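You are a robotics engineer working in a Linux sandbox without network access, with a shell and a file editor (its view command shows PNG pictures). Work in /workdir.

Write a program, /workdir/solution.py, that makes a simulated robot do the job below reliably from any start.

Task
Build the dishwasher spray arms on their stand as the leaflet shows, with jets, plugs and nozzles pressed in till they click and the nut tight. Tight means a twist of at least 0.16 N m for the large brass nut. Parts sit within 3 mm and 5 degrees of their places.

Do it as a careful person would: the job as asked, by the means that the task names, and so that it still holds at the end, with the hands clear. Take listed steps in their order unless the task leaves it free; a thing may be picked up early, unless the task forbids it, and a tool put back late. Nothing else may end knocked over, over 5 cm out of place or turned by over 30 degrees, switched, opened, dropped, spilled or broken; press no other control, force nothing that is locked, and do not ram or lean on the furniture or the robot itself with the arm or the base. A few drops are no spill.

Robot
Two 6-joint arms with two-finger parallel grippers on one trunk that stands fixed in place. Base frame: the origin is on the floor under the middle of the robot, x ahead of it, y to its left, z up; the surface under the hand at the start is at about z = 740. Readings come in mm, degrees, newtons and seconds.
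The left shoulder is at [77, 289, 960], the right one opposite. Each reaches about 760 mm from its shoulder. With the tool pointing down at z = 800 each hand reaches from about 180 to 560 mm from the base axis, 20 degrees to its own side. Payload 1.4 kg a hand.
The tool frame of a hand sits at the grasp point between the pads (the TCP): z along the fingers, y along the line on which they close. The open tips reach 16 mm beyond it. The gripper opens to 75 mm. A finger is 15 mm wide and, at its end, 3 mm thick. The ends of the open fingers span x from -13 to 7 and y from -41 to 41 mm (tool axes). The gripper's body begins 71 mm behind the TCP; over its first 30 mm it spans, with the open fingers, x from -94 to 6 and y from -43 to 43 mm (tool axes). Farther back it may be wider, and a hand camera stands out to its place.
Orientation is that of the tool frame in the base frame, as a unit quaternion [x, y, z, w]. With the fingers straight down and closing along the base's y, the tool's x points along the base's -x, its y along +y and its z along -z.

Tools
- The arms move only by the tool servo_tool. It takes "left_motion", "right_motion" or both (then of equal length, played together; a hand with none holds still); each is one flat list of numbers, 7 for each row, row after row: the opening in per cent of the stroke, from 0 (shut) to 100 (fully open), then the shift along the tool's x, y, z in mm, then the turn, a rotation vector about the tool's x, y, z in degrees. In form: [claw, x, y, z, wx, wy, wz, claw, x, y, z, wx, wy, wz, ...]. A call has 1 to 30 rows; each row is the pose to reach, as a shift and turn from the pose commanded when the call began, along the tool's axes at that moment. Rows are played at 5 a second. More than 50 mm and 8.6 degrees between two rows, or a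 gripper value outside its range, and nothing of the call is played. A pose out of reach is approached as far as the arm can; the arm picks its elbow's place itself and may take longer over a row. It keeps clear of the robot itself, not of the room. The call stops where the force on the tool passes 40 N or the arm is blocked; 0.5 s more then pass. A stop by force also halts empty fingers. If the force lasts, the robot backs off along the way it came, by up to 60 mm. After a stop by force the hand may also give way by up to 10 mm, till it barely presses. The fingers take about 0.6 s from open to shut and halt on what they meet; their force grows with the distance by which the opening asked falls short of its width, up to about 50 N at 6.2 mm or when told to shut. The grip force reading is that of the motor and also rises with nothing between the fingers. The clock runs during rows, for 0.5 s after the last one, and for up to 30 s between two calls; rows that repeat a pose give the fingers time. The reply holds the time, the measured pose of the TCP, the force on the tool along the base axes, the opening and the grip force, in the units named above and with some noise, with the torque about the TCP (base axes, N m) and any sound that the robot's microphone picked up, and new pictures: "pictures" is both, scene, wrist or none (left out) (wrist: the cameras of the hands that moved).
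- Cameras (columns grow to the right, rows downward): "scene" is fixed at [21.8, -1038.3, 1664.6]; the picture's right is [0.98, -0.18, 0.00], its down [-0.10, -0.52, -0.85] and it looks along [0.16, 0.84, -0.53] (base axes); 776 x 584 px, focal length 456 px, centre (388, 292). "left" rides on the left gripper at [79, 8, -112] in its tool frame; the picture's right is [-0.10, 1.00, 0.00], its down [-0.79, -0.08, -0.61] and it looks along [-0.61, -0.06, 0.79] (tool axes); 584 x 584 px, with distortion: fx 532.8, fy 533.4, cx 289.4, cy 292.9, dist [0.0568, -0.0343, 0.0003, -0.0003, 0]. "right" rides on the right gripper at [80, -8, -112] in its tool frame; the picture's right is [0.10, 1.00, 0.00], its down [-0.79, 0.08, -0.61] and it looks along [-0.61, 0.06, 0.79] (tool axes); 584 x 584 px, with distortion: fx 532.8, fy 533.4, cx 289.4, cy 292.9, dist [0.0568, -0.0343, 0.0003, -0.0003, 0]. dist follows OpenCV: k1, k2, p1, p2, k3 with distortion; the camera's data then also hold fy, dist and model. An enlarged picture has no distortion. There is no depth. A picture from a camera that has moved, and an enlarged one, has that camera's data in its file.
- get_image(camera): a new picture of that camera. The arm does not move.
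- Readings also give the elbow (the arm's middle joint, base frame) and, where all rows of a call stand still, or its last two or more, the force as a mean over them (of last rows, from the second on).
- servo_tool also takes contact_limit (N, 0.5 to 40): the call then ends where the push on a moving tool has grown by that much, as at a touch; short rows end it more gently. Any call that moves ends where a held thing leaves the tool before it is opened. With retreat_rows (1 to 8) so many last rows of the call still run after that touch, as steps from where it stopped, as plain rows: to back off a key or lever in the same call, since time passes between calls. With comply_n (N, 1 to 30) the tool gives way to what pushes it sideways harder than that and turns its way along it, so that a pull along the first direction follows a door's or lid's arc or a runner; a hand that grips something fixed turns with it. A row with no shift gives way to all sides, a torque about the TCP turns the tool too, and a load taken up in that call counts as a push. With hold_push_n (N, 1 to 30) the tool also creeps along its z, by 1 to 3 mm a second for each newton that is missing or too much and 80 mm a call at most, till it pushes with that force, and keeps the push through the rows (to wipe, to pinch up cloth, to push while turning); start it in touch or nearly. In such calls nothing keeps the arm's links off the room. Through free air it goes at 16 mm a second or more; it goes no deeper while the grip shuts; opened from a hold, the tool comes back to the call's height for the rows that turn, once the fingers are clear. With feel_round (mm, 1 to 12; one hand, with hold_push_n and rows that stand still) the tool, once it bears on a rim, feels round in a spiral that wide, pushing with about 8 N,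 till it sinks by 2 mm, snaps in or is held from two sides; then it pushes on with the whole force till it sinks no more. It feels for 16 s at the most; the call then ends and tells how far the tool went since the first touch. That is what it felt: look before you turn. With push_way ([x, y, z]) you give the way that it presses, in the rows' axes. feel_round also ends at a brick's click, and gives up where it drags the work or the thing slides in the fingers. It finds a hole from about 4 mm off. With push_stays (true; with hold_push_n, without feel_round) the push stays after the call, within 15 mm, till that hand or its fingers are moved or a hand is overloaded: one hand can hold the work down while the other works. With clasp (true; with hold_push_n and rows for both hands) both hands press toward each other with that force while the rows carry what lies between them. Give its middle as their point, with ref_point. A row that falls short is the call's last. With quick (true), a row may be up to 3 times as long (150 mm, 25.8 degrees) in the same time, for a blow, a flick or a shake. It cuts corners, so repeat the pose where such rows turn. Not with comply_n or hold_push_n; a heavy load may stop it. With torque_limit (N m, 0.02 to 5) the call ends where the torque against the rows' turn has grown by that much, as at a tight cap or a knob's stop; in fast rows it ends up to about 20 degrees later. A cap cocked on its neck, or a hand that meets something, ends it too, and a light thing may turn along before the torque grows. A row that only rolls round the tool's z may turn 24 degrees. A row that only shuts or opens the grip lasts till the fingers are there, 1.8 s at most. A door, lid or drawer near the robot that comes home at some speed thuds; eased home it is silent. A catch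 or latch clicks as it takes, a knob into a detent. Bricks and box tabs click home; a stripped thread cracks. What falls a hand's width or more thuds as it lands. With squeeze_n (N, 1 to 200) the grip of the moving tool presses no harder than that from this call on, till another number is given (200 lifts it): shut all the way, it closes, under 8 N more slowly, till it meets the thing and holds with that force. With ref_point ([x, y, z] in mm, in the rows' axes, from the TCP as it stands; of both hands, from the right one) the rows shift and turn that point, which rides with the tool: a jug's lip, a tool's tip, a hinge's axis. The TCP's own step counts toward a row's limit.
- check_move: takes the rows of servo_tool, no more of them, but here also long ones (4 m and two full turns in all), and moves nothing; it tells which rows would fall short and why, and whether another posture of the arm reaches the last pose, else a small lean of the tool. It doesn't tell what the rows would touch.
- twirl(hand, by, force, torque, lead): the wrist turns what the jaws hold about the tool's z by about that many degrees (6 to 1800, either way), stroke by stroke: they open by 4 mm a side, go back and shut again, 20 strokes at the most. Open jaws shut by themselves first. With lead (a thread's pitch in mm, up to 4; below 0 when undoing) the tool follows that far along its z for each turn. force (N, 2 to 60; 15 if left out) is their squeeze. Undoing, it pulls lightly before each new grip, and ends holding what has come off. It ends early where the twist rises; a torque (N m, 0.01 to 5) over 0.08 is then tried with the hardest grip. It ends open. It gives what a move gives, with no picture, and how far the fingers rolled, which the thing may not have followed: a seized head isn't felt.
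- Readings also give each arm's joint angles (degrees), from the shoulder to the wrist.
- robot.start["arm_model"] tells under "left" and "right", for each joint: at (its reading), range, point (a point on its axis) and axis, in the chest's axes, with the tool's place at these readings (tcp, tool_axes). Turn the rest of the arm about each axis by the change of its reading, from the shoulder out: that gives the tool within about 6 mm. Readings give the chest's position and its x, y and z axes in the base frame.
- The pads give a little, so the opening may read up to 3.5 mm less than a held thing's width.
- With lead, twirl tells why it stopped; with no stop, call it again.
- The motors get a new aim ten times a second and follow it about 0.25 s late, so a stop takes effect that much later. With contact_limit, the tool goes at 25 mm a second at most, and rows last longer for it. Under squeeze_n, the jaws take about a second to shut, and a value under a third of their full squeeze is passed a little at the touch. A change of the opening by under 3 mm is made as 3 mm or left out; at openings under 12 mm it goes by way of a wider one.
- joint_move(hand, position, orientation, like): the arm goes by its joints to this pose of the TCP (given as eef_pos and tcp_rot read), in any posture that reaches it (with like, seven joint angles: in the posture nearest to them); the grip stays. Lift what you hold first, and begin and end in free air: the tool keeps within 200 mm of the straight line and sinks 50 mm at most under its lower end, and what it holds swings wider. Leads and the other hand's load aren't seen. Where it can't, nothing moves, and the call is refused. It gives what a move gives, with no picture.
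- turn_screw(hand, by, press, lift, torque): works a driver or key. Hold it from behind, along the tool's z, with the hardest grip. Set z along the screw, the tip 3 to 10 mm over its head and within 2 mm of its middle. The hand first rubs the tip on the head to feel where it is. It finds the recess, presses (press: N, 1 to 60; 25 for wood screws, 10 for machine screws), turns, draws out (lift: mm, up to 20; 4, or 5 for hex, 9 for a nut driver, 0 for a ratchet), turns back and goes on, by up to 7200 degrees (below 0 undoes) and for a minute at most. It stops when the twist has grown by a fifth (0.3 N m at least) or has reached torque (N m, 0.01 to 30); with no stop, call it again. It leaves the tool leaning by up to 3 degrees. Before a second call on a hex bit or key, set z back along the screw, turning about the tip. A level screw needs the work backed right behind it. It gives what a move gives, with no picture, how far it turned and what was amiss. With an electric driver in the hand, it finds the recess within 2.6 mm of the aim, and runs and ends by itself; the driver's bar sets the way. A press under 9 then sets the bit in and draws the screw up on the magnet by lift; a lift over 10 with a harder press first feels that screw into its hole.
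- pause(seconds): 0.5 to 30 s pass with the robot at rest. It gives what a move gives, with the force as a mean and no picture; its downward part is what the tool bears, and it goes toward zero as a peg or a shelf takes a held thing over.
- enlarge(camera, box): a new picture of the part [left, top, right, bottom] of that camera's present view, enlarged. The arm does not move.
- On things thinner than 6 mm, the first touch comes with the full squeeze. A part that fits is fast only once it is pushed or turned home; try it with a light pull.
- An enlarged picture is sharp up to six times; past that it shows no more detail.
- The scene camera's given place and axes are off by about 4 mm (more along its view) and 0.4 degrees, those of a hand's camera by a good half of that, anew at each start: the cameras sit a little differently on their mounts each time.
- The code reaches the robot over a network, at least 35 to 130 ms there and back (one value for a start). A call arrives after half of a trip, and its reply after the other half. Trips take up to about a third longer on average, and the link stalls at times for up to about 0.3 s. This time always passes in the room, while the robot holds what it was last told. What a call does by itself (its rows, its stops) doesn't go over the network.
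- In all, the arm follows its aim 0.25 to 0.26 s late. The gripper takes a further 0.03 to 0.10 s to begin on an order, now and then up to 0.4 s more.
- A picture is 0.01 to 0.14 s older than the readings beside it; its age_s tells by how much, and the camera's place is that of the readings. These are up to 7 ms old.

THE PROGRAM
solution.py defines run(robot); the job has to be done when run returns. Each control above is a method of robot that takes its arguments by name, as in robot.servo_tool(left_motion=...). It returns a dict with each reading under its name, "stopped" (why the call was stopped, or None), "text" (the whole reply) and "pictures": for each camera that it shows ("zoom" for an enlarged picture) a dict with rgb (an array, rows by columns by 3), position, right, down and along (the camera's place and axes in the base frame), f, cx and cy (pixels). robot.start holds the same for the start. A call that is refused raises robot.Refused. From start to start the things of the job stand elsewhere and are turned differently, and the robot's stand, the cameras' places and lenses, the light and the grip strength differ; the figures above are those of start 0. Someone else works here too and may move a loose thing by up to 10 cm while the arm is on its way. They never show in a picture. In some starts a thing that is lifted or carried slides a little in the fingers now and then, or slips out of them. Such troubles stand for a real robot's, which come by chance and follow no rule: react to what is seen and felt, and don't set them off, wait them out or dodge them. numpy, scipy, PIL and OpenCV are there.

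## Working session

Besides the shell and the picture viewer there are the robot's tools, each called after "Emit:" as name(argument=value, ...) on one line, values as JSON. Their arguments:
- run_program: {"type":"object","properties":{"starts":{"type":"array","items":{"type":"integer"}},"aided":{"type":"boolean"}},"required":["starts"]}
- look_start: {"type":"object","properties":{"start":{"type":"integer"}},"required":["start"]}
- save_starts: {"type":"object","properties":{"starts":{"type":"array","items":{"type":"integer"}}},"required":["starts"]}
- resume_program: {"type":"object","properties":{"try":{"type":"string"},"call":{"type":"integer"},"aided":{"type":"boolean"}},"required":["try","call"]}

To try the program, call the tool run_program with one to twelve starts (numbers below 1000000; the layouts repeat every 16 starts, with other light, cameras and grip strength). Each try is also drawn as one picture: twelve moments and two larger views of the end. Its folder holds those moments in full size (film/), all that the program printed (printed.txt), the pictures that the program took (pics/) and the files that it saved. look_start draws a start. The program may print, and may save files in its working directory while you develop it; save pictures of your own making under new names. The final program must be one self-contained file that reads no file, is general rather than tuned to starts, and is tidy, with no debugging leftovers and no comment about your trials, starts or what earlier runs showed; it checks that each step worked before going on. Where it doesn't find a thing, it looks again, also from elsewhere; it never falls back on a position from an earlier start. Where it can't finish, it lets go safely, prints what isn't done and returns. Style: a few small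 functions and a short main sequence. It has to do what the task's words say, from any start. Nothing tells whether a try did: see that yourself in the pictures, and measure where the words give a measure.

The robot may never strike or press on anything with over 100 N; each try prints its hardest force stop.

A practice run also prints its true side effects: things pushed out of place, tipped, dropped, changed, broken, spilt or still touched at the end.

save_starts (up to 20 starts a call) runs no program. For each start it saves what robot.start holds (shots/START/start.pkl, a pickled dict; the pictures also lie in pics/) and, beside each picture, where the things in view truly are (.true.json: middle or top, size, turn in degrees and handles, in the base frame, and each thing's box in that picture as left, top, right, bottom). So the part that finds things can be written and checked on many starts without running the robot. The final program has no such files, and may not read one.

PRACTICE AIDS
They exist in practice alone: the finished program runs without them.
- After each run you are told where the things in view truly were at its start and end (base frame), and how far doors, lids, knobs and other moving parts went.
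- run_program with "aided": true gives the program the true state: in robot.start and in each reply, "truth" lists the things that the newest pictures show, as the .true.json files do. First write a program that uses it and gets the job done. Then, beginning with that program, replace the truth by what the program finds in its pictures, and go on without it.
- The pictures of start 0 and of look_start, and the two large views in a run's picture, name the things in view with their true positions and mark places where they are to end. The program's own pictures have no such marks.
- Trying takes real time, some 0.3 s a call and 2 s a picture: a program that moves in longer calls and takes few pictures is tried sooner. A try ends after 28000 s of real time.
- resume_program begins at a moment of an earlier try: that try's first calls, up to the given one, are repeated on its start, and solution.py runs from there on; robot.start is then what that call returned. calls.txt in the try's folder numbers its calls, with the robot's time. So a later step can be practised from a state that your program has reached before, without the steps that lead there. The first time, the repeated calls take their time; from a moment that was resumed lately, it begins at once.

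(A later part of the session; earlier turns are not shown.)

```bash
cd /workdir; cat src/i_build.py
```

```text
# ---------------------------------------------------------------- threading things on the spindle

SEATS = (45, 61, 87, 110, 123, 135.5)       # the middles of what is on the spindle, over the table
ALL_ROUND = np.arange(0, 360, 10) * DEG


def move_stand(bench, place):
    """Takes note of where the stand, with all that is on it, has been seen."""
    stand = bench.stand
    shift = pose(flat(place - stand.place))
    for thing in [stand] + bench.built:
        thing.T = shift @ thing.T


def find_stand(bench):
    """Looks for the stand and the arms on it from above, in case that they have moved."""
    for aside in (0.6, -0.6, 1.3, -1.3):
        view = bench.sight(bench.stand.place + UP * 35, 350, aside)
        for thing in bench.built:
            view.hide(thing.shape, thing.T, 3)
        T, score = max(find_fixture([view], STAND, TABLE, lambda points: norm(points - bench.stand.place) < 160),
                       fit([view], STAND, bench.stand.T, near(bench.stand.T, (8, 8, 0.1), (0.1, 0.1, 3)), (5, 2.5, 1.5)), key=best_fit)
        note('find stand', score)  #D
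        if score > 0.2:
            move_stand(bench, T[:3, 3])
            view.unmask()
            return find_angles(bench, view)
    raise Trouble("the stand was not found")


def draw_nearer(bench):
    """Slides the stand a little toward the robot if it stands at the very end of the arms' reach."""
    stand, toward, grip = bench.stand, heading(np.pi), np.array([-2.0, 0.0, 5.0])
    hand = min(bench.hands, key=lambda hand: norm(stand.place - hand.base))
    way = min(norm((stand.place - hand.base)[:2]) - 582, 38 - norm(stand.place - bench.home))

    def in_the_way(place):
        return (any(thing.top_at(place + circle(82, 0, count=90)).any() for thing in bench.loose(REST, JET_BOARD, NOZZLE_BOARD))
                or any(norm(flat(part.place - place)) < 84 + part.shape.radius for part in bench.loose(*PARTS)))

    while way > 8 and in_the_way(stand.place + toward * way):
        way -= 4
    if way <= 8:
        return
    bench.travel(hand, hand.solve(placed(leaning(bearing(stand.place - hand.base), 48 * DEG), grip, stand.place + UP * 64)), 45)
    hand.grip(0, 200)
    start = hand.where(grip)
    for force in np.arange(3, 24, 1.5):
        if abs(hand.opening - 13) < 4 and (left := way + 4 - (hand.where(grip) - start) @ toward) > 2:
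            hand.push(grip, toward * force, min(left, 12))
            note('draw', force, hand.where(grip) - start, hand.reply[hand.name + '_wrist_force'], hand.opening)  #D
    move_stand(bench, stand.place + toward * ((hand.where(grip) - start) @ toward))
    hand.grip(45)
    hand.withdraw()
    find_stand(bench)
    note('drawn', way, stand.place - bench.home); tr('stand')  #D


def spindle_end(bench, hand):
    """Where the foot of the spindle is, by its upper end as seen past the thing in the hand."""
    start, bodies = bench.stand.T, SPINDLE.bodies
    shown = np.vstack([carry(start, block(19, 19, 100, 152)), hand.where(hand.load.place + block(18, 18, -18, 18))])
    view = refit_load(hand, hand.close_up(shown))
    if bench.built:
        last = bench.built[-1].shape
        collar = last.bodies[last.is_arm] + UP * SEATS[len(bench.built) - 1]
        bodies = [collar, bodies[0].clip((-9, -9, collar[:, 2].max()), None), *bodies[1:]]
    shape = Shape("spindle", None, bodies, SPINDLE.rims)
    T, score = seek(view, shape, start, 10, near(start, (3, 3, 3), (0.2, 0.2, 0.2)))
    note('spindle', T[:3, 3], T[:3, 3] - bench.stand.place, score, 'load', hand.where(hand.load.place) - T[:3, 3], (hand.pose() @ hand.load.T)[:2, 2] / DEG); show(view, view.load, (shape, T), text='spindle %.2f' % score)  #D
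    if score < 0.33:
        raise Trouble("the spindle is not where it was")
    return carry(T, UP * 140) - UP * 140


def over_spindle(bench, shape, leans, seat):
    """Holds a thing beside the spindle's end. Gives the hand, its azimuth and the foot of the spindle."""
    clear = 152 - shape.bottom
    goal = Goal(pose(bench.stand.place + UP * seat), leans, ALL_ROUND, np.linspace(2, clear + 3 - seat, 5))
    hand, tool = fetch(bench, shape, goal)
    azimuth = bearing(tool[:3, 1]) - np.pi / 2
    asides = [heading(azimuth + side) * (shape.width / 2 + 14) for side in (np.pi / 2, -np.pi / 2)]
    aside = min(asides, key=lambda aside: norm(goal.T[:3, 3] + aside - hand.base))
    bench.travel(hand, hand.solve(upright(hand.load.T, bench.stand.place + UP * clear + aside, azimuth)))
    return hand, azimuth, spindle_end(bench, hand)


def seated(view, shape, T):
    """The pose of a thing that should sit here on the spindle; None if the picture does not show it."""
    found, score = seek(view, shape, T, 8, near(T, (3, 3, 3), (2, 2, 3)))
    note('seated', (found - T)[:3, 3], found[:3, 2], score); show(view, (shape, found), text='seated %.2f' % score); tr(shape.name[-4:] + '|stand')  #D
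    return frame(T[:3, 3], UP, found[:3, 0]) if score > 0.3 and abs(found[2, 3] - T[2, 3]) < 6 else None


def thread(bench, shape):
    """Slides a ring, the spacer or a spray arm down the spindle."""
    seat = SEATS[len(bench.built)]
    leans = {lean: abs(lean - 35) / 25 for lean in range(25, 46 if shape.is_arm else 51, 5)}
    hand, azimuth, foot = over_spindle(bench, shape, leans, seat)

    def tool(height):
        return upright(hand.load.T, foot + UP * height, azimuth)

    hand.glide(tool(152 - shape.bottom), pace=8)
    hand.settle(tool(149 - shape.bottom), hand.load.place, 1.2, UP, 2.5, tries=4)
    hand.glide(tool(entered := max(120 - shape.bottom, seat + 1)), pace=5)
    miss = hand.where(hand.load.place) - foot - UP * entered
    note('entered', miss, hand.reply[hand.name + '_wrist_force'])  #D
    if miss[2] > 17 or norm(miss[:2]) > 9:
        hand.slide(UP * 35)
        raise Trouble(f"the {shape.name} does not go on the spindle")
    foot += flat(miss) * (norm(miss[:2]) > 2)
    with contextlib.suppress(Stopped):      # from here on it can only slide down to its seat
        hand.glide(tool(seat + 1), pace=7)
    note('down', hand.where(hand.load.place) - foot, hand.reply[hand.name + '_wrist_force'])  #D
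    T = frame(bench.stand.place + UP * seat, UP, release(hand).T[:3, 0])
    found = seated(hand.close_up(carry(T, block(60 if shape.is_arm else 26, 26, -26, 26))), shape, T)
    if found is None and (found := seated(bench.sight(T[:3, 3], 260, 0), shape, T)) is None:
        raise Trouble(f"the {shape.name} does not sit in its place")
    bench.built.append(Thing(shape, found))
    bench.things.append(bench.built[-1])


# ---------------------------------------------------------------- turning the spray arms

def find_angles(bench, view):
    """Measures which way the spray arms point, the upper one first."""
    for arm in bench.arms()[::-1]:
        starts = [pose(arm.place) @ turn(2, bearing(arm.T[:3, 0]) + angle * DEG) for angle in range(-88, 92, 4)]
        starts = sorted(starts, key=lambda T: clearness(view, arm.shape, T, 4))[-3:]
        T, score = max((fit([view], arm.shape, T, near(T, (1.5, 1.5, 0.5), (0.7, 0.7, 3)), (5, 3, 1.5, 1)) for T in starts), key=best_fit)
        note('angle', arm.shape.name, bearing(T[:3, 0]) / DEG, (T - arm.T)[:3, 3], score); show(view, (arm.shape, T), text='angle %.2f' % score)  #D
        if sum(colours_shown(view, arm.shape, T @ turn(2, np.pi))) > sum(colours_shown(view, arm.shape, T)) + 0.6:
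            T = T @ turn(2, np.pi)
        note('colours', np.array(colours_shown(view, arm.shape, T)), np.array(colours_shown(view, arm.shape, T @ turn(2, np.pi))))  #D
        if score > 0.25:
            arm.T = frame(arm.place, UP, T[:3, 0])
        elif arm is bench.arms()[-1]:
            raise Trouble(f"the {arm.shape.name} was not seen on the stand")
        view.hide(arm.shape, arm.T, 2)


def pushes(bench, arm, start, angle):
    """The ways to push an arm round by an angle with the shut fingertips: (cost, hand, path)."""
    way, level = np.sign(angle), arm.place + UP * (arm.shape.top - 12)
    after = Thing(arm.shape, arm.T @ turn(2, angle))
    for hand, end, lean, aside in itertools.product([hand for hand in bench.hands if not hand.load], (0, np.pi), (20, 45), (-40, 0, 40)):
        axes = leaning(bearing(arm.place - hand.base) + aside * DEG, lean * DEG)

        def posture(turned, height=0):
            return hand.solve(placed(axes, PINCH + (0, 0, 3), level + heading(start + end + turned) * 90 + UP * height), 3 * DEG)

        def lag(thing, turned, gap, heights):
            """How far behind the bar the fingertips are when they have this gap to it."""
            room = Room([bench.table, thing], hand, 0)
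            for behind in np.arange(8, 40, 1.5) * DEG:
                path = [posture(turned - way * behind, height) for height in heights]
                if all(q is not None for q in path) and room.clearance(*path) > gap:
                    return behind
            return np.nan

        if any(posture(turned) is None for turned in (-way * 0.4, angle - way * 0.25)):
            continue
        first, last = -way * lag(arm, 0, 7, (0, 15, 30)), angle - way * lag(after, angle, 0, (0,))
        if np.isnan(first + last):
            continue
        path = [posture(first, height) for height in (45, 30, 18, 8)]
        path += [posture(turned) for turned in np.linspace(first, last, int(abs(last - first) / (5 * DEG)) + 3)]
        path += [posture(last - way * 0.1, height) for height in (0, 15, 30, 45)]
        if all(q is not None for q in path):
            gap = Room([thing for thing in bench.things if thing is not arm], hand, 0).clearance(*path[::2])
            if gap > 3:
                yield max(hand.strain(q) for q in path) + np.exp(-gap / 6) + 3 * abs(angle - last) + abs(hand.q - path[0]).max() / 3, hand, path


def swing(bench, arm, target, within):
    """Pushes a spray arm round till it points this way."""
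    for _ in range(8):
        now = bearing(arm.T[:3, 0])
        angle = (target - now + np.pi) % (2 * np.pi) - np.pi
        note('swing', now / DEG, target / DEG)  #D
        if abs(angle) < within:
            return
        steps = [np.clip(angle, -most * DEG, most * DEG) for most in (110, 70, 40, 20)]
        for step in dict.fromkeys(steps + [-np.sign(angle) * most * DEG for most in (110, 70)]):
            if ways := list(pushes(bench, arm, now, step)):
                break
        else:
            raise Trouble(f"the {arm.shape.name} cannot be turned")
        _, hand, path = min(ways, key=cheapest)
        bench.travel(hand, path[0], 0)
        arm.T = arm.T @ turn(2, step)
        hand.follow(path[1:-4] + path[-5:-4] * 2 + path[-4:])
        find_angles(bench, bench.sight(arm.place, 300, 0))
    raise Trouble(f"the {arm.shape.name} does not turn as it should")


def line_up(bench):
    """Turns the rinse arm till it lies along the wash arm."""
    find_angles(bench, bench.sight(bench.arms()[1].place, 300, 0))
    for _ in range(4):
        lower, upper = (bearing(arm.T[:3, 0]) for arm in bench.arms())
        note('line up', half_turn(lower - upper) / DEG); tr('arm$')  #D
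        if abs(half_turn(lower - upper)) < 3.5 * DEG:
            return
        swing(bench, bench.arms()[1], upper + half_turn(lower - upper), 3 * DEG)
    raise Trouble("the spray arms are not in line")


# ---------------------------------------------------------------- jets, plugs and nozzles

def rocking(arm):
    """The angle by which a bar, loose on the spindle, gives way to a light push."""
    return 0.88 / arm.shape.top


def tilted(arm, T, hole):
    """The turn that a firm push at this hole gives a bar; the plastic one yields more."""
    angle = rocking(arm) * (1.28 if arm.shape.colour else 1)
    return twist([0, 0, 0, *np.cross(UP, T[:3, 0]) * np.sign(hole[0]) * angle])


def hole_goal(arm, hole, shape):
    across = bearing(arm.T[:3, 1]) + np.r_[-45:46:15, 135:226:15] * DEG
    leans = {-46: 0, -52: 0.3} | ({-22: 0, -34: 0} if shape is PLUG else {})
    return Goal(pose(carry(arm.T, hole) + UP * 7) @ tilted(arm, arm.T, hole), leans, across, (0, 14, 32))


def next_hole(bench, arm, shape):
    """Chooses the hole that is filled next; turns the arm first if that pays."""
    holes = [hole for hole, part in arm.shape.holes if part is shape]
    holder = bench.holder()
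    side = holder.side if holder else np.sign(np.median([thing.place[1] for thing in bench.search(shape)]))

    def costs(T):
        now, arm.T = arm.T, T
        planners = [Planner(bench, shape, hole_goal(arm, hole, shape)._replace(leans={-46: 0})) for hole in holes]
        arm.T = now
        return [min([7] + [cost + (3 if holder else 1.5) * (hand.side != side) for (hand, _), cost in planner.onward.items()])
                for planner in planners]

    if min(now := costs(arm.T)) > 1.2:
        turns = {angle: costs(arm.T @ turn(2, angle * DEG)) for angle in range(-165, 181, 15) if angle}
        angle = min(turns, key=lambda angle: min(turns[angle]) + np.mean(turns[angle]) / 2 + abs(angle) / 300)
        note('holes', np.array(now), angle, np.array(turns[angle]))  #D
        if min(turns[angle]) < min(now) - 0.8:
            swing(bench, arm, bearing(arm.T[:3, 0]) + angle * DEG, 7 * DEG)
            now = costs(arm.T)
    note('holes', np.array(now))  #D
    return holes[np.argmin(now)]


def stem_tip(hand):
    return carry(hand.load.T, UP * hand.load.shape.bottom)


def look_at_hole(hand, arm, hole, T):
    """A picture of the held part, a hole and its neighbours, for the bar in this pose."""
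    return refit_load(hand, hand.close_up(carry(T, hole + block(66 if arm.shape.colour else 46, 18, 0, 20))))


def measure(hand, arm, hole, level, spread):
    """Measures the held part and the bar, whose height is known to this spread, in one picture. Gives the bar's pose."""
    view = look_at_hole(hand, arm, hole, level)
    fits = []
    for angle in (0, 7, -7, 14, -14, 22, -22, 30, -30):
        start = level @ turn(2, angle * DEG)
        fits.append(seek(view, arm.shape, start, 8, near(start, (0.6, 0.6, spread), (0.1, 0.1, 0.75), start[:3, :3])))
        if fits[-1][1] > 0.5:
            break
    T, score = max(fits, key=best_fit)
    rel = inverse(T) @ hand.pose() @ hand.load.T; note('measure', carry(rel, UP * hand.load.shape.bottom) - hole, rel[:2, 2] / DEG, (T - arm.T)[:3, 3], round(bearing(T[:3, 0]) / DEG, 1), len(fits), score); show(view, view.load, (arm.shape, T), text='aim %.2f' % score)  #D
    if score < 0.31:
        raise Trouble(f"the {arm.shape.name} is not where it was")
    arm.T = frame(arm.place, UP, T[:3, 0])
    return frame(T[:3, 3], UP, T[:3, 0])


def aim(hand, arm, hole, azimuth):
    """Brings the stem's tip just over the hole, tilted as the bar will tilt. Gives the pose of the level bar."""
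    level = arm.T
    for attempt in range(9):
        level = measure(hand, arm, hole, level, 0.05 if attempt else 1)
        tip, funnel = stem_tip(hand), carry(level, hole) - UP * 0.5
        axes, slope = tilted(arm, level, hole) @ upright(hand.load.T, funnel, azimuth), hand.arc(tip) / hand.arc(tip)[2]
        off = hand.where(tip) - funnel
        landing = norm((off - slope * off[2])[:2])
        note('landing', landing, off[2])  #D
        if landing < 0.45 + 0.04 * attempt and off[2] < 7.5:
            return level
        if off[2] > 10.5:
            hand.glide(placed(axes, tip, funnel + slope * 6.5))
            hand.settle(placed(axes, tip, funnel + slope * 6), tip, 0.7, unit(slope), 1.2, 0.8 * DEG, tries=3)
        else:
            hand.settle(placed(axes, tip, funnel + slope * 4.5), tip, 0.3, unit(slope), 1.2, 1.2 * DEG, tries=4)
    raise Trouble(f"the {hand.load.shape.name} cannot be brought over its hole")


def stem_miss(hand, arm, hole, level):
    """How far the stem's tip is from the hole's mouth while it bears on the bar; None if the picture does not tell."""
    def bearing_on(depth):
        tip = hand.where(stem_tip(hand))
        swung = turn(2, bearing((tip - level[:3, 3]) * hole[0]))
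        return placed(tilted(arm, swung, hole) @ swung, hole, tip + UP * depth)

    view = look_at_hole(hand, arm, hole, bearing_on(0))
    T, score = max((seek(view, arm.shape, T, 5, near(T, (2.5, 2, 3), (3, 1.5, 1.5), T[:3, :3]))
                    for T in (bearing_on(0.7), bearing_on(7))), key=best_fit)
    note('miss', carry(inverse(T), hand.where(stem_tip(hand))) - hole, (inverse(level) @ T)[:2, 2] / DEG, carry(inverse(level), carry(T, hole)) - hole, score); show(view, view.load, (arm.shape, T), text='miss %.2f' % score)  #D
    return hand.where(stem_tip(hand)) - carry(T, hole) if score > 0.33 else None


def bear_down(hand, arm, hole, level):
    """Follows the hole down, the stem's tip in its mouth, till the bar resists. Tells whether the tip is still there."""
    give, mouth = (abs(hole[0]) - 16) * rocking(arm), carry(level, hole)
    hand.sink(stem_tip(hand), (hand.where(stem_tip(hand)) - mouth)[2] + 2)
    way = -UP * give + unit(flat(level[:3, 3] - mouth)) * 0.05 * give
    hand.descend(stem_tip(hand), [mouth - UP * 1.5 + way * share for share in np.linspace(0, 1, int(give / 4) + 2)[1:]])
    note('descended', carry(inverse(level), hand.where(stem_tip(hand))) - hole, hand.reply[hand.name + '_wrist_force'])  #D
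    for _ in range(3):
        miss = stem_miss(hand, arm, hole, level)
        if miss is None or norm(miss[:2]) < 0.9:
            return True
        hand.settle(pose(-flat(miss)) @ hand.pose(), stem_tip(hand), 0.3, UP, 1, tries=4)
    return norm(miss[:2]) < 2


def press(hand):
    """Presses harder and harder. Tells whether there was a click."""
    tip, start = stem_tip(hand), hand.where(stem_tip(hand))
    for force in (7, 13, 17, 21):
        if "snap" in hand.sounds or (start - hand.where(tip))[2] > 11 + force:
            break
        with contextlib.suppress(Stopped):
            hand.push(tip, -UP * force)
        note('push', force, hand.where(tip) - start, hand.reply[hand.name + '_wrist_force'], hand.opening)  #D
    hand.push(tip, -UP, rows=2)
    return "snap" in hand.sounds


def grip_higher(hand, level, hole, azimuth):
    """Takes hold of a part that stands half way in its hole a little farther up."""
    part, tip, pressing = hand.load, stem_tip(hand), hand.pose()
    hand.glide(placed(upright(part.T, level[:3, 3], azimuth), tip, carry(level, hole) + UP * (part.shape.bottom + 7)), pace=6)
    standing = hand.pose() @ part.T
    hand.grip(part.shape.width + 5)
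    hand.settle(up(hand.pose(), 2.3), PINCH, 0.5, tries=5)
    hand.grip(0)
    part.T = squared(part.shape, inverse(hand.pose()) @ standing)
    refit_load(hand)
    hand.glide(up(pressing, 3), pace=6)


def click_in(hand, arm, hole, azimuth):
    """One go at a hole. Tells whether the part has clicked in."""
    level, hand.sounds = aim(hand, arm, hole, azimuth), ""
    if bear_down(hand, arm, hole, level):
        for regrips_left in (2, 1, 0):
            if press(hand):
                return True
            miss = stem_miss(hand, arm, hole, level)
            if miss is None or miss[2] > -4.5 or norm(miss[:2]) > 2.5 or not regrips_left:
                break
            grip_higher(hand, level, hole, azimuth)     # the stem is in, but the fingertips have met the bar
    mouth = carry(level, hole)
    for height in (-3, 22):     # held upright, the stem comes out without taking the bar along
        hand.glide(placed(upright(hand.load.T, mouth, azimuth), stem_tip(hand), mouth + UP * height), pace=6)
    return False


def press_in(bench, shape):
    """Puts one jet, plug or nozzle into the upper arm and presses it till it clicks."""
    arm = bench.arms()[-1]
    hole = next_hole(bench, arm, shape)
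    hand, tool = fetch(bench, shape, hole_goal(arm, hole, shape))
    azimuth = bearing(tool[:3, 1]) - np.pi / 2
    bench.travel(hand, hand.solve(pose(UP * 24 - heading(azimuth) * 4) @ tool, -2 * DEG))
    if not any(click_in(hand, arm, hole, azimuth) for _ in range(3)):
        hand.load.badly_held = True
        raise Trouble(f"a {shape.name} does not click in")
    release(hand, 5)
    arm.shape = filled(arm.shape, hole, shape)


# ---------------------------------------------------------------- the nut

NUT_GRIP = np.array([3.0, 0.0, 14.0])
PITCH = 1.25


def set_nut(bench):
    """Sets the nut on the end of the spindle."""
    hand, azimuth, foot = over_spindle(bench, NUT, {lean: abs(lean - 35) / 25 for lean in range(25, 56, 5)}, 144)
    middle = hand.load.place
    hand.glide(upright(hand.load.T, foot + UP * 159, azimuth), pace=8)
    for _ in range(3):
        foot, arc = spindle_end(bench, hand), hand.arc(middle)
        for attempt in range(2):
            hover = upright(hand.load.T, foot + UP * 151.5 + arc / arc[2] * 4, azimuth)
            hand.settle(hover, hand.load.place, 0.4, arc, 1.2, tries=5)
            foot = foot if attempt else spindle_end(bench, hand)
        hand.sink(middle, 11)
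        refit_load(hand)
        note('nut down', hand.where(hand.load.place) - foot)  #D
        if hand.where(hand.load.place)[2] - foot[2] < 148.5:
            nut = release(hand, 14)
            nut.T = pose(bench.stand.place + UP * 144.2)
            bench.things.append(nut)
            return bench.built.append(nut)
        hand.glide(upright(hand.load.T, foot + UP * 158, azimuth), pace=6)
    raise Trouble("the nut does not go on the thread")


def measure_nut(bench, hand, middle):
    """Where the nut is, and the gap between it and the ring."""
    view = hand.close_up(middle + block(24, 24, -26, 14))
    T, sure = max((fit([view], NUT, pose(middle + UP * rise), near(pose(middle), (4, 4, 3), (0.5, 0.5, 0.5)), (4, 2, 1, 0.6, 0.4, 0.3))
                   for rise in (0, -3, 3)), key=best_fit)
    view.hide(NUT, T, 0.6)
    under = pose(T[:3, 3] + UP * (123 + TABLE - middle[2]))
    S, score = max((fit([view], RING, up(under, rise), near(under, (0.4, 0.4, 4), (0.2, 0.2, 0.2)), (2, 1, 0.6, 0.4, 0.3))
                    for rise in (0, -2, 2)), key=best_fit)
    note('nut', T[:3, 3], T[2, 3] - S[2, 3] - 12.5, sure, score, [(x['centre'], x['yaw']) for x in truth('nut')]); show(view, (NUT, T), (RING, S), text='nut')  #D
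    if sure < 0.3:
        raise Trouble("the nut is not on the spindle")
    return T[:3, 3], T[2, 3] - S[2, 3] - 12.5


def widest_stroke(bench, middle):
    """The hand, the lean and the azimuths of the longest turn about the nut."""
    ways = []
    for hand, lean in itertools.product(bench.hands, np.arange(30, 61, 5) * DEG):
        room, run = Room([thing for thing in bench.things if thing is not bench.built[-1]], hand, 46), []
        for azimuth in bearing(middle - hand.base) + np.arange(-110, 111, 5) * DEG:
            q = hand.solve(placed(leaning(azimuth, lean), NUT_GRIP, middle), 6 * DEG)
            run = run + [azimuth] if q is not None and hand.strain(q) < 1.5 and room.clearance(q) > 2 else []
            ways.append((abs(lean - 35 * DEG) / (2 * DEG) - min(len(run), 30), hand, lean, run))
    return min(ways, key=cheapest)[1:]


def tighten(bench):
    """Screws the nut down, stroke by stroke, till it resists with well over the twist that is asked."""
    nut = bench.built[-1]
    hand, lean, azimuths = widest_stroke(bench, bench.stand.place + UP * 136)
    note('stroke', hand.name, lean / DEG, len(azimuths) * 5)  #D
    if len(azimuths) < 6:
        raise Trouble("the nut is out of reach")

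    def tool(azimuth):
        return placed(leaning(azimuth, lean), NUT_GRIP, middle + UP)

    middle, halfway = nut.place, len(azimuths) // 2
    bench.travel(hand, hand.solve(up(tool(azimuths[halfway]), 22)), 46)
    middle, _ = measure_nut(bench, hand, middle)
    hand.glide(tool(azimuths[halfway]), pace=7)
    hand.follow([hand.solve(tool(azimuth), -3 * DEG) for azimuth in azimuths[halfway:]])
    advance = PITCH * (azimuths[-1] - azimuths[0]) / (2 * np.pi)
    for stroke in range(int(18 / advance)):
        if stroke % 3 == 0:
            middle, gap = measure_nut(bench, hand, middle)
            nut.T = pose(bench.stand.place + UP * (SEATS[-1] + gap))
            hand.settle(tool(azimuths[-1]), NUT_GRIP, 1.5, tries=1)
        hand.grip(0, 25, 6)
        try:
            hand.follow([hand.solve(tool(azimuth), -3 * DEG) for azimuth in azimuths[-2::-1]], **({"torque_limit": 0.25} if gap < 1.5 else {}))
            tight = False
        except Stopped:
            tight = gap < 1.5
        note('stroke', stroke, gap, hand.opening, hand.reply[hand.name + '_moment'], hand.sounds)  #D
        hand.grip(46, 200, 3)
        if tight and measure_nut(bench, hand, middle)[1] < 0.7:
            return hand.withdraw()
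        middle, gap = middle - UP * min(advance, max(gap, 0)), gap - advance
        now = azimuths[0] + (bearing(hand.pose()[:3, 1]) - np.pi / 2 - azimuths[0] + 1) % (2 * np.pi) - 1
        hand.follow([hand.solve(tool(azimuth), -3 * DEG) for azimuth in azimuths if azimuth > now or azimuth == azimuths[-1]])
    raise Trouble("the nut does not get tight")
```

```bash
cd /workdir; cat src/a_core.py
```

```text
"""Builds the dishwasher spray arms on their stand, in the order of the leaflet.

Lengths are in mm, angles in radians, and poses are 4 x 4 matrices in the base frame.
"""
import collections
import contextlib
import itertools

import cv2
import numpy as np
from scipy.spatial.transform import Rotation

cv2.setNumThreads(1)

DEG = np.pi / 180
UP = np.array([0.0, 0.0, 1.0])
TABLE = 740.0


class Trouble(Exception):
    """A step did not work out."""


class Stopped(Trouble):
    """The robot ended a move early."""


# ---------------------------------------------------------------- geometry

def norm(v):
    return np.linalg.norm(v, axis=-1)


def unit(v):
    v = np.asarray(v, float)
    return v / np.maximum(norm(v), 1e-9)[..., None]


def flat(v):
    return np.array([v[0], v[1], 0.0])


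def heading(angle):
    return np.array([np.cos(angle), np.sin(angle), 0.0])


def bearing(v):
    return np.arctan2(v[1], v[0])


def between(a, b):
    return np.arccos(np.clip(unit(a) @ unit(b), -1, 1))


def half_turn(angle):
    """The smallest turn that does the same to a bar."""
    return (angle + np.pi / 2) % np.pi - np.pi / 2


def pose(position=(0, 0, 0), axes=np.eye(3)):
    T = np.eye(4)
    T[:3, :3], T[:3, 3] = axes, position
    return T


def up(T, height):
    return pose(UP * height) @ T


def turn(axis, angle):
    T, i, j = np.eye(4), (axis + 1) % 3, (axis + 2) % 3
    T[i, i] = T[j, j] = np.cos(angle)
    T[j, i], T[i, j] = np.sin(angle), -np.sin(angle)
    return T


def twist(v):
    return pose(v[:3], cv2.Rodrigues(np.array(v[3:6], float))[0])


def rotvec(T):
    return Rotation.from_matrix(T[:3, :3]).as_rotvec()


def inverse(T):
    return pose(-T[:3, :3].T @ T[:3, 3], T[:3, :3].T)


def carry(T, points):
    return np.asarray(points, float) @ T[:3, :3].T + T[:3, 3]


def frame(position, z, x=(1, 0.01, 0.02)):
    """The pose with this z axis, and with its x axis as near to x as can be."""
    z = unit(z)
    y = unit(np.cross(z, x))
    return pose(position, np.column_stack([np.cross(y, z), y, z]))


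def leaning(azimuth, lean, side=0.0):
    """Tool axes for fingers that point down and lean out toward the azimuth, camera behind."""
    return turn(2, azimuth) @ turn(0, side) @ turn(1, np.pi - lean)


def placed(axes, point, target):
    """The tool pose with these axes that brings a point of the tool to the target."""
    return pose(target - axes[:3, :3] @ point, axes[:3, :3])


def cheapest(way):
    return way[0]


def solve_squares(errors, x, outlier, rounds=5):
    """Least squares that give little weight to errors beyond `outlier`."""
    for _ in range(rounds):
        now = errors(x)
        weights = (1 + (now / outlier) ** 2) ** -0.5
        J = np.array([errors(x + nudge) - now for nudge in np.eye(len(x)) * 1e-4]).T / 1e-4
        x = x - np.linalg.lstsq(J * weights[:, None], now * weights, rcond=None)[0]
    errors(x)
    return x


# ---------------------------------------------------------------- the arms

JOINT_AXES = (2, 1, 1, 1, 2, 0)
LINKS = (pose((20, 0, 0)), pose((0, 0, 264)), pose((245, 0, 60)), pose((74, 0, 0)), pose(),
         pose((166.3, 0, -44)) @ turn(1, np.pi / 2))
LIMITS = np.array([[-110, -60, -50, -82, -80, -113], [110, 100, 76, 82, 80, 113]]) * DEG
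STIFFNESS = np.array([80, 80, 80, 10, 10, 10]) * 1000.0     # N mm per radian
SAG = np.array([0, 0.1, 0, 0.39, 0.42, 0.09]) * DEG / 100   # unread bending for each mm of the hand's lever
PLAY = np.array([0.195, 0.085, 0.035, 0.14, 0.19, 0.09]) * DEG
TIP = np.array([7.0, 0.0, 13.7])                            # corner of the shut fingertips
STROKE = 75.0


def links(base, q):
    """The frames of the six joints and of the tool."""
    frames = [pose(base)]
    for axis, angle, link in zip(JOINT_AXES, q, LINKS):
        frames.append(frames[-1] @ turn(axis, angle) @ link)
    return frames


def joints_for(base, T):
    """The joint angles that give this tool pose; None where it is too far away."""
    wrist = carry(T, (-44, 0, -166.3)) - base
    yaw = bearing(wrist)
    R = turn(2, -yaw) @ T
    side, pitch = np.arcsin(np.clip(R[1, 2], -1, 1)), np.arctan2(-R[2, 2], R[0, 2])
    rest = (turn(1, pitch) @ turn(2, side)).T @ R
    r, z = norm(wrist[:2]) - 20 - 74 * np.cos(pitch), wrist[2] + 74 * np.sin(pitch)
    upper, fore = 264, np.hypot(245, 60)
    cosine = (r * r + z * z - upper ** 2 - fore ** 2) / (2 * upper * fore)
    if abs(cosine) > 1:
        return None
    bend = np.arccos(cosine)
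    shoulder = np.arctan2(r, z) - np.arctan2(fore * np.sin(bend), upper + fore * cosine)
    elbow = bend - np.arctan2(245, 60)
    return np.array([yaw, shoulder, elbow, pitch - shoulder - elbow, side, np.arctan2(rest[2, 1], rest[1, 1])])


def camera_pose(picture):
    return frame(picture["position"], picture["along"], picture["right"])


class Hand:
    """One arm, steered joint by joint, so that the joints' friction can be made up for."""

    def __init__(self, robot, name):
        self.robot, self.name, self.side = robot, name, 1 if name == "left" else -1
        model = robot.start["arm_model"][name]
        chest = np.array(robot.start["chest position"]) * UP
        self.origin = self.base = flat(model["point"][0]) + chest.round(-1)
        axes = np.array(model["tool_axes"])
        tool = frame(np.array(model["tcp"]) + self.base * UP, axes[2], axes[0])
        self.given_mount = inverse(tool) @ camera_pose(robot.start["pictures"][name])
        self.mount, self.lens = self.given_mount, robot.start["pictures"][name]
        self.offsets = np.zeros(6)          # true joint angles less their readings
        self.slack = np.zeros(6)            # where each joint lies in its play, from -1 to 1
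        self.friction = np.ones((2, 6))     # learnt factors on the dead bands, backward and forward
        self.gap, self.squeeze, self.sounds = STROKE, 200, ""
        self.load = self.taken = None       # the held thing, and how and where it was taken
        self.shunned = []                   # postures in which something went wrong
        self.read = None
        self.take(robot.start)
        self.aim = self.sent = self.read

    def take(self, reply):
        a = np.array(reply[self.name + "_joint angles"]) * DEG
        q = np.array([-self.side * a[0], a[1], a[3] - np.pi / 2, a[4],
                      self.side * (a[5] - np.pi / 2), -self.side * a[6]])
        miss = reply[self.name + "_eef_pos"] - links(self.origin, q)[-1][:3, 3]
        J = self.jacobian(q)[:3]
        read = q + J.T @ np.linalg.solve(J @ J.T + 5000 * np.eye(3), miss)
        if self.read is not None:
            self.slack = np.clip(self.slack - (read - self.read) / PLAY, -1, 1)
        self.read, self.opening, self.reply = read, reply[self.name + "_opening"], reply

    def bend(self, read, slack):
        """What the hand's weight and the gears' play add to the joints' readings."""
        levers = -self.jacobian(read, (-35, 0, -105))[2]
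        loaded = np.tanh(levers / 23) * (0, 0, 0, 0.8, 0.8, 0.8)
        return SAG * levers + PLAY * (loaded + (1 - abs(loaded)) * slack)

    @property
    def q(self):
        return self.read + self.offsets + self.bend(self.read, self.slack)

    def pose(self, q=None):
        return links(self.base, self.q if q is None else q)[-1]

    def where(self, point):
        return carry(self.pose(), point)

    def jacobian(self, q, point=(0, 0, 0)):
        frames = np.array(links(self.base, q))
        axes = frames[np.arange(6), :3, JOINT_AXES]
        return np.vstack([np.cross(axes, carry(frames[6], point) - frames[:6, :3, 3]).T, axes.T])

    def solve(self, T, margin=0.0):
        q = joints_for(self.base, T)
        return q if q is not None and self.leeway(q).min() >= margin else None

    def leeway(self, q):
        return np.minimum(q - self.offsets - LIMITS[0], LIMITS[1] - q + self.offsets)

    def strain(self, q):
        """Grows as the joints near their limits and as the arm stretches out."""
        return np.sum(np.exp(-self.leeway(q) / (7 * DEG))) + np.exp((q[2] + 55 * DEG) / (-7 * DEG))

    def band(self, q, ways):
        """How far the aim has to lead each joint before it moves the given way."""
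        reach = norm((links(self.base, q)[3][:3, 3] - self.base)[:2])
        width = np.array([0.33, 0.25 + 0.0036 * reach, 0.95, 1.2, 1.0, 0.75]) * DEG
        return ways * width * np.where(ways > 0, self.friction[1], self.friction[0])

    def play(self, aims, **limits):
        """Sends the motors along these aims (as joint readings), raised so that they bear the load."""
        aims, weight = list(aims), self.load.shape.weight if self.load else 0
        while aims:
            origin, rows = inverse(self.pose(self.sent)), [np.zeros(6)]
            while aims and len(rows) <= 30 and norm(rows[-1][3:]) < 160:
                for share in 0.8 ** np.arange(30):
                    aim = self.aim + (aims[0] - self.aim) * share
                    self.sent = aim + self.jacobian(aim)[2] * weight / STIFFNESS
                    step = origin @ self.pose(self.sent)
                    row = np.r_[step[:3, 3], rotvec(step) / DEG]
                    if norm((row - rows[-1])[:3]) < 46 and norm((row - rows[-1])[3:]) < 8.2:
                        break
                rows.append(row)
                self.aim = aims.pop(0) if share == 1 else aim
            motion = [float(x) for row in rows[1:] for x in (self.gap / STROKE * 100, *row)]
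            self.take(self.robot.servo_tool(**{self.name + "_motion": motion}, squeeze_n=self.squeeze, **limits))
            self.sounds += str(self.reply.get("heard", ""))
            if self.reply["stopped"]:
                self.aim = self.sent = self.read
                raise Stopped(f"the {self.name} arm was {self.reply['stopped']}")
            if "out of reach" in self.reply["text"]:
                self.restart()

    def restart(self):
        """Makes the present pose the commanded one, after rows that fell short."""
        position, orientation, angles = (self.reply[self.name + key] for key in ("_eef_pos", "_tcp_rot", "_joint angles"))
        self.aim = self.sent = self.read
        self.take(self.robot.joint_move(hand=self.name, position=position, orientation=orientation, like=angles))

    def follow(self, path, **limits):
        """Moves along a list of true joint angles, with the aim led by the friction."""
        if any(q is None for q in path):
            raise Trouble(f"the {self.name} arm cannot reach that far")
        before, slack, ways, aims = self.q, self.slack, np.zeros(6), []
        for start, end in zip([before] + list(path), path):
            ways = np.where(abs(end - start) > 0.06 * DEG, np.sign(end - start), ways)
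            slack = np.clip(slack - (end - start) / (0.2 * DEG), -1, 1)
            aims.append(end - self.offsets - self.bend(end - self.offsets, slack) + 0.9 * self.band(end, ways))
        self.play(aims + aims[-1:], **limits)
        self.slack = np.where(np.ptp([before, *path], axis=0) > 1.5 * DEG, slack, self.slack)
        if len(path) > 2:
            lag = (self.aim - self.read) / (self.band(self.q, ways) + 1e-9)
            for j in np.nonzero((ways * (path[-1] - path[max(-5, -len(path))]) > 1.5 * DEG) & (abs(lag - 1) < 0.6))[0]:
                self.friction[int(ways[j] > 0), j] *= 1 + 0.15 * (lag[j] - 1)

    def sweep(self, goal, start=None, pace=40):
        """A path that is straight in the joints and eases out at its end."""
        start = self.q if start is None else start
        speeds = self.jacobian((start + goal) / 2) @ (goal - start)
        count = int(max(norm(speeds[:3]) / pace, norm(speeds[3:]) / (7 * DEG))) + 1
        shares = [*np.arange(1, count) / count, 1 - 0.4 / count, 1 - 0.1 / count, 1]
        return [start + (goal - start) * share for share in shares]

    def glide(self, T, pace=12):
        """Moves the tool straight to this pose."""
        begin = self.pose()
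        step, spin = T[:3, 3] - begin[:3, 3], rotvec(inverse(begin) @ T)
        count = int(max(norm(step) / pace, norm(spin) / (5 * DEG))) + 2
        self.follow([self.solve(pose(step * share) @ begin @ twist([0, 0, 0, *spin * share]), -3 * DEG)
                     for share in np.arange(1, count + 1) / count])

    def slide(self, shift):
        self.glide(pose(shift) @ self.pose())

    def withdraw(self):
        """Draws the fingers up and back, as far as the arm's reach allows."""
        back = -self.pose()[:3, 2]
        for distance, way in itertools.product((45, 25), unit([UP + back, UP, back, UP - heading(self.q[0])])):
            if self.solve(pose(way * distance) @ self.pose(), -2 * DEG) is not None:
                return self.slide(way * distance)

    def grip(self, gap, squeeze=None, rows=5):
        self.gap, self.squeeze = min(gap, STROKE), squeeze or self.squeeze
        self.play([self.read.copy()] * rows)

    def arc(self, point):
        """The way in which a point of the tool sinks when only the shoulder turns."""
        return unit(self.jacobian(self.q, point)[:3, 1])

    def settle(self, T, point, within=0.5, free=None, slack=2.0, angle=1.5 * DEG, tries=10):
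        """Creeps till a point of the tool is where T puts it, moving as few joints as will do.

        Along the direction `free` the point may be off by `slack`. Gives the distance that is left.
        """
        weights = np.diag([1.0] * 3 + [0.6 * within / angle] * 3)
        if free is not None:
            weights[:3, :3] -= (1 - 0.7 * within / slack) * np.outer(free, free)
        choices = np.array(list(itertools.product((0, 1), repeat=6))[1:])
        pushing = np.zeros(6)
        for attempt in range(tries + 1):
            now = self.pose()
            miss = weights @ np.r_[carry(T, point) - carry(now, point), rotvec(T @ inverse(now))]
            if max(norm(miss[:3]), 0.6 * norm(miss[3:])) < within or attempt == tries:
                return norm(miss[:3])
            J = weights @ self.jacobian(self.q, point)
            masked = J * choices[:, None, :]
            steps = np.linalg.pinv(masked) @ miss * choices
            scatter = (norm(J.T) * np.where(pushing, 0.07, 0.12) * DEG) ** 2
            step = steps[np.argmin(norm(miss - steps @ J.T) ** 2 + choices @ scatter)]
            ways, before = np.sign(step), self.read
            step += self.bend(before, self.slack) - self.bend(before, np.where(ways, -ways, self.slack))
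            fresh = before + 0.8 * (step + self.band(self.q, ways))
            onward = self.aim + ways * np.maximum(0.8 * abs(step), 0.09 * DEG)
            lead = np.where(ways == pushing, onward, fresh) - before
            resting = np.clip(self.aim - before, *(self.band(self.q, np.full(6, s * 0.4)) for s in (-1, 1)))
            bound = abs(step) + 1.7 * abs(self.band(self.q, ways))
            self.play([before + np.where(ways == 0, resting, np.clip(lead, -bound, bound))])
            pushing = ways

    def sink(self, point, depth):
        """Lowers a point of the tool by the shoulder alone, with a force of a few newtons at most."""
        start, lever = self.read, -self.jacobian(self.q, point)[2, 1]
        shoulder = np.eye(6)[1]
        lead = self.band(self.q, shoulder)
        self.play([start + lead * 0.8] + [start + lead + shoulder * depth / lever * s for s in (0.4, 0.7, 1, 1)])

    def descend(self, point, targets):
        """Goes on from sinking: leads a point of the tool down through these targets, by the shoulder and the elbow."""
        def step(target):
            return np.r_[0, np.linalg.pinv(self.jacobian(self.q, point)[:3, 1:3]) @ (target - self.where(point)), 0, 0, 0]

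        ways = np.sign(step(targets[-1]))
        aim = np.where(np.arange(6) == 2, self.read + 0.9 * self.band(self.q, ways), self.aim)
        for target in targets:
            onward = ways * np.maximum(ways * step(target), 0)
            self.play([aim + onward * share for share in (0, 0.5, 1, 1)])
            aim = self.aim

    def push(self, point, force, travel=1.0, rows=4):
        """Presses with this force at a point of the tool, which may move on by `travel`."""
        J = self.jacobian(self.q, point)
        step = np.linalg.solve(J, np.r_[unit(force), 0, 0, 0])
        lead = self.band(self.q, np.clip(step / (0.03 * DEG), -1, 1)) * 0.7 + step * travel
        goal = self.read + lead + J[:3].T @ force / STIFFNESS
        self.play([self.aim + (goal - self.aim) * min(1, (i + 1) / rows) for i in range(rows + 1)])

    def picture(self, box=None):
        if box is None:
            return View(self, self.robot.get_image(camera=self.name)["pictures"][self.name])
        return View(self, self.robot.enlarge(camera=self.name, box=[int(x) for x in box])["pictures"]["zoom"])

    def close_up(self, points):
        """An enlarged picture that shows these points."""
        local = carry(inverse(self.pose() @ self.mount), points)
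        pixels = local[:, :2] / np.maximum(local[:, 2:], 1) * self.lens["f"] + (self.lens["cx"], self.lens["cy"])
        size = self.lens["rgb"].shape[0]
        half = np.clip(np.ptp(pixels, axis=0).max() / 2, size / 11, size / 2 - 1)
        middle = np.clip((pixels.min(0) + pixels.max(0)) / 2, half, size - half)
        return self.picture([*(middle - half), *(middle + half)])
```

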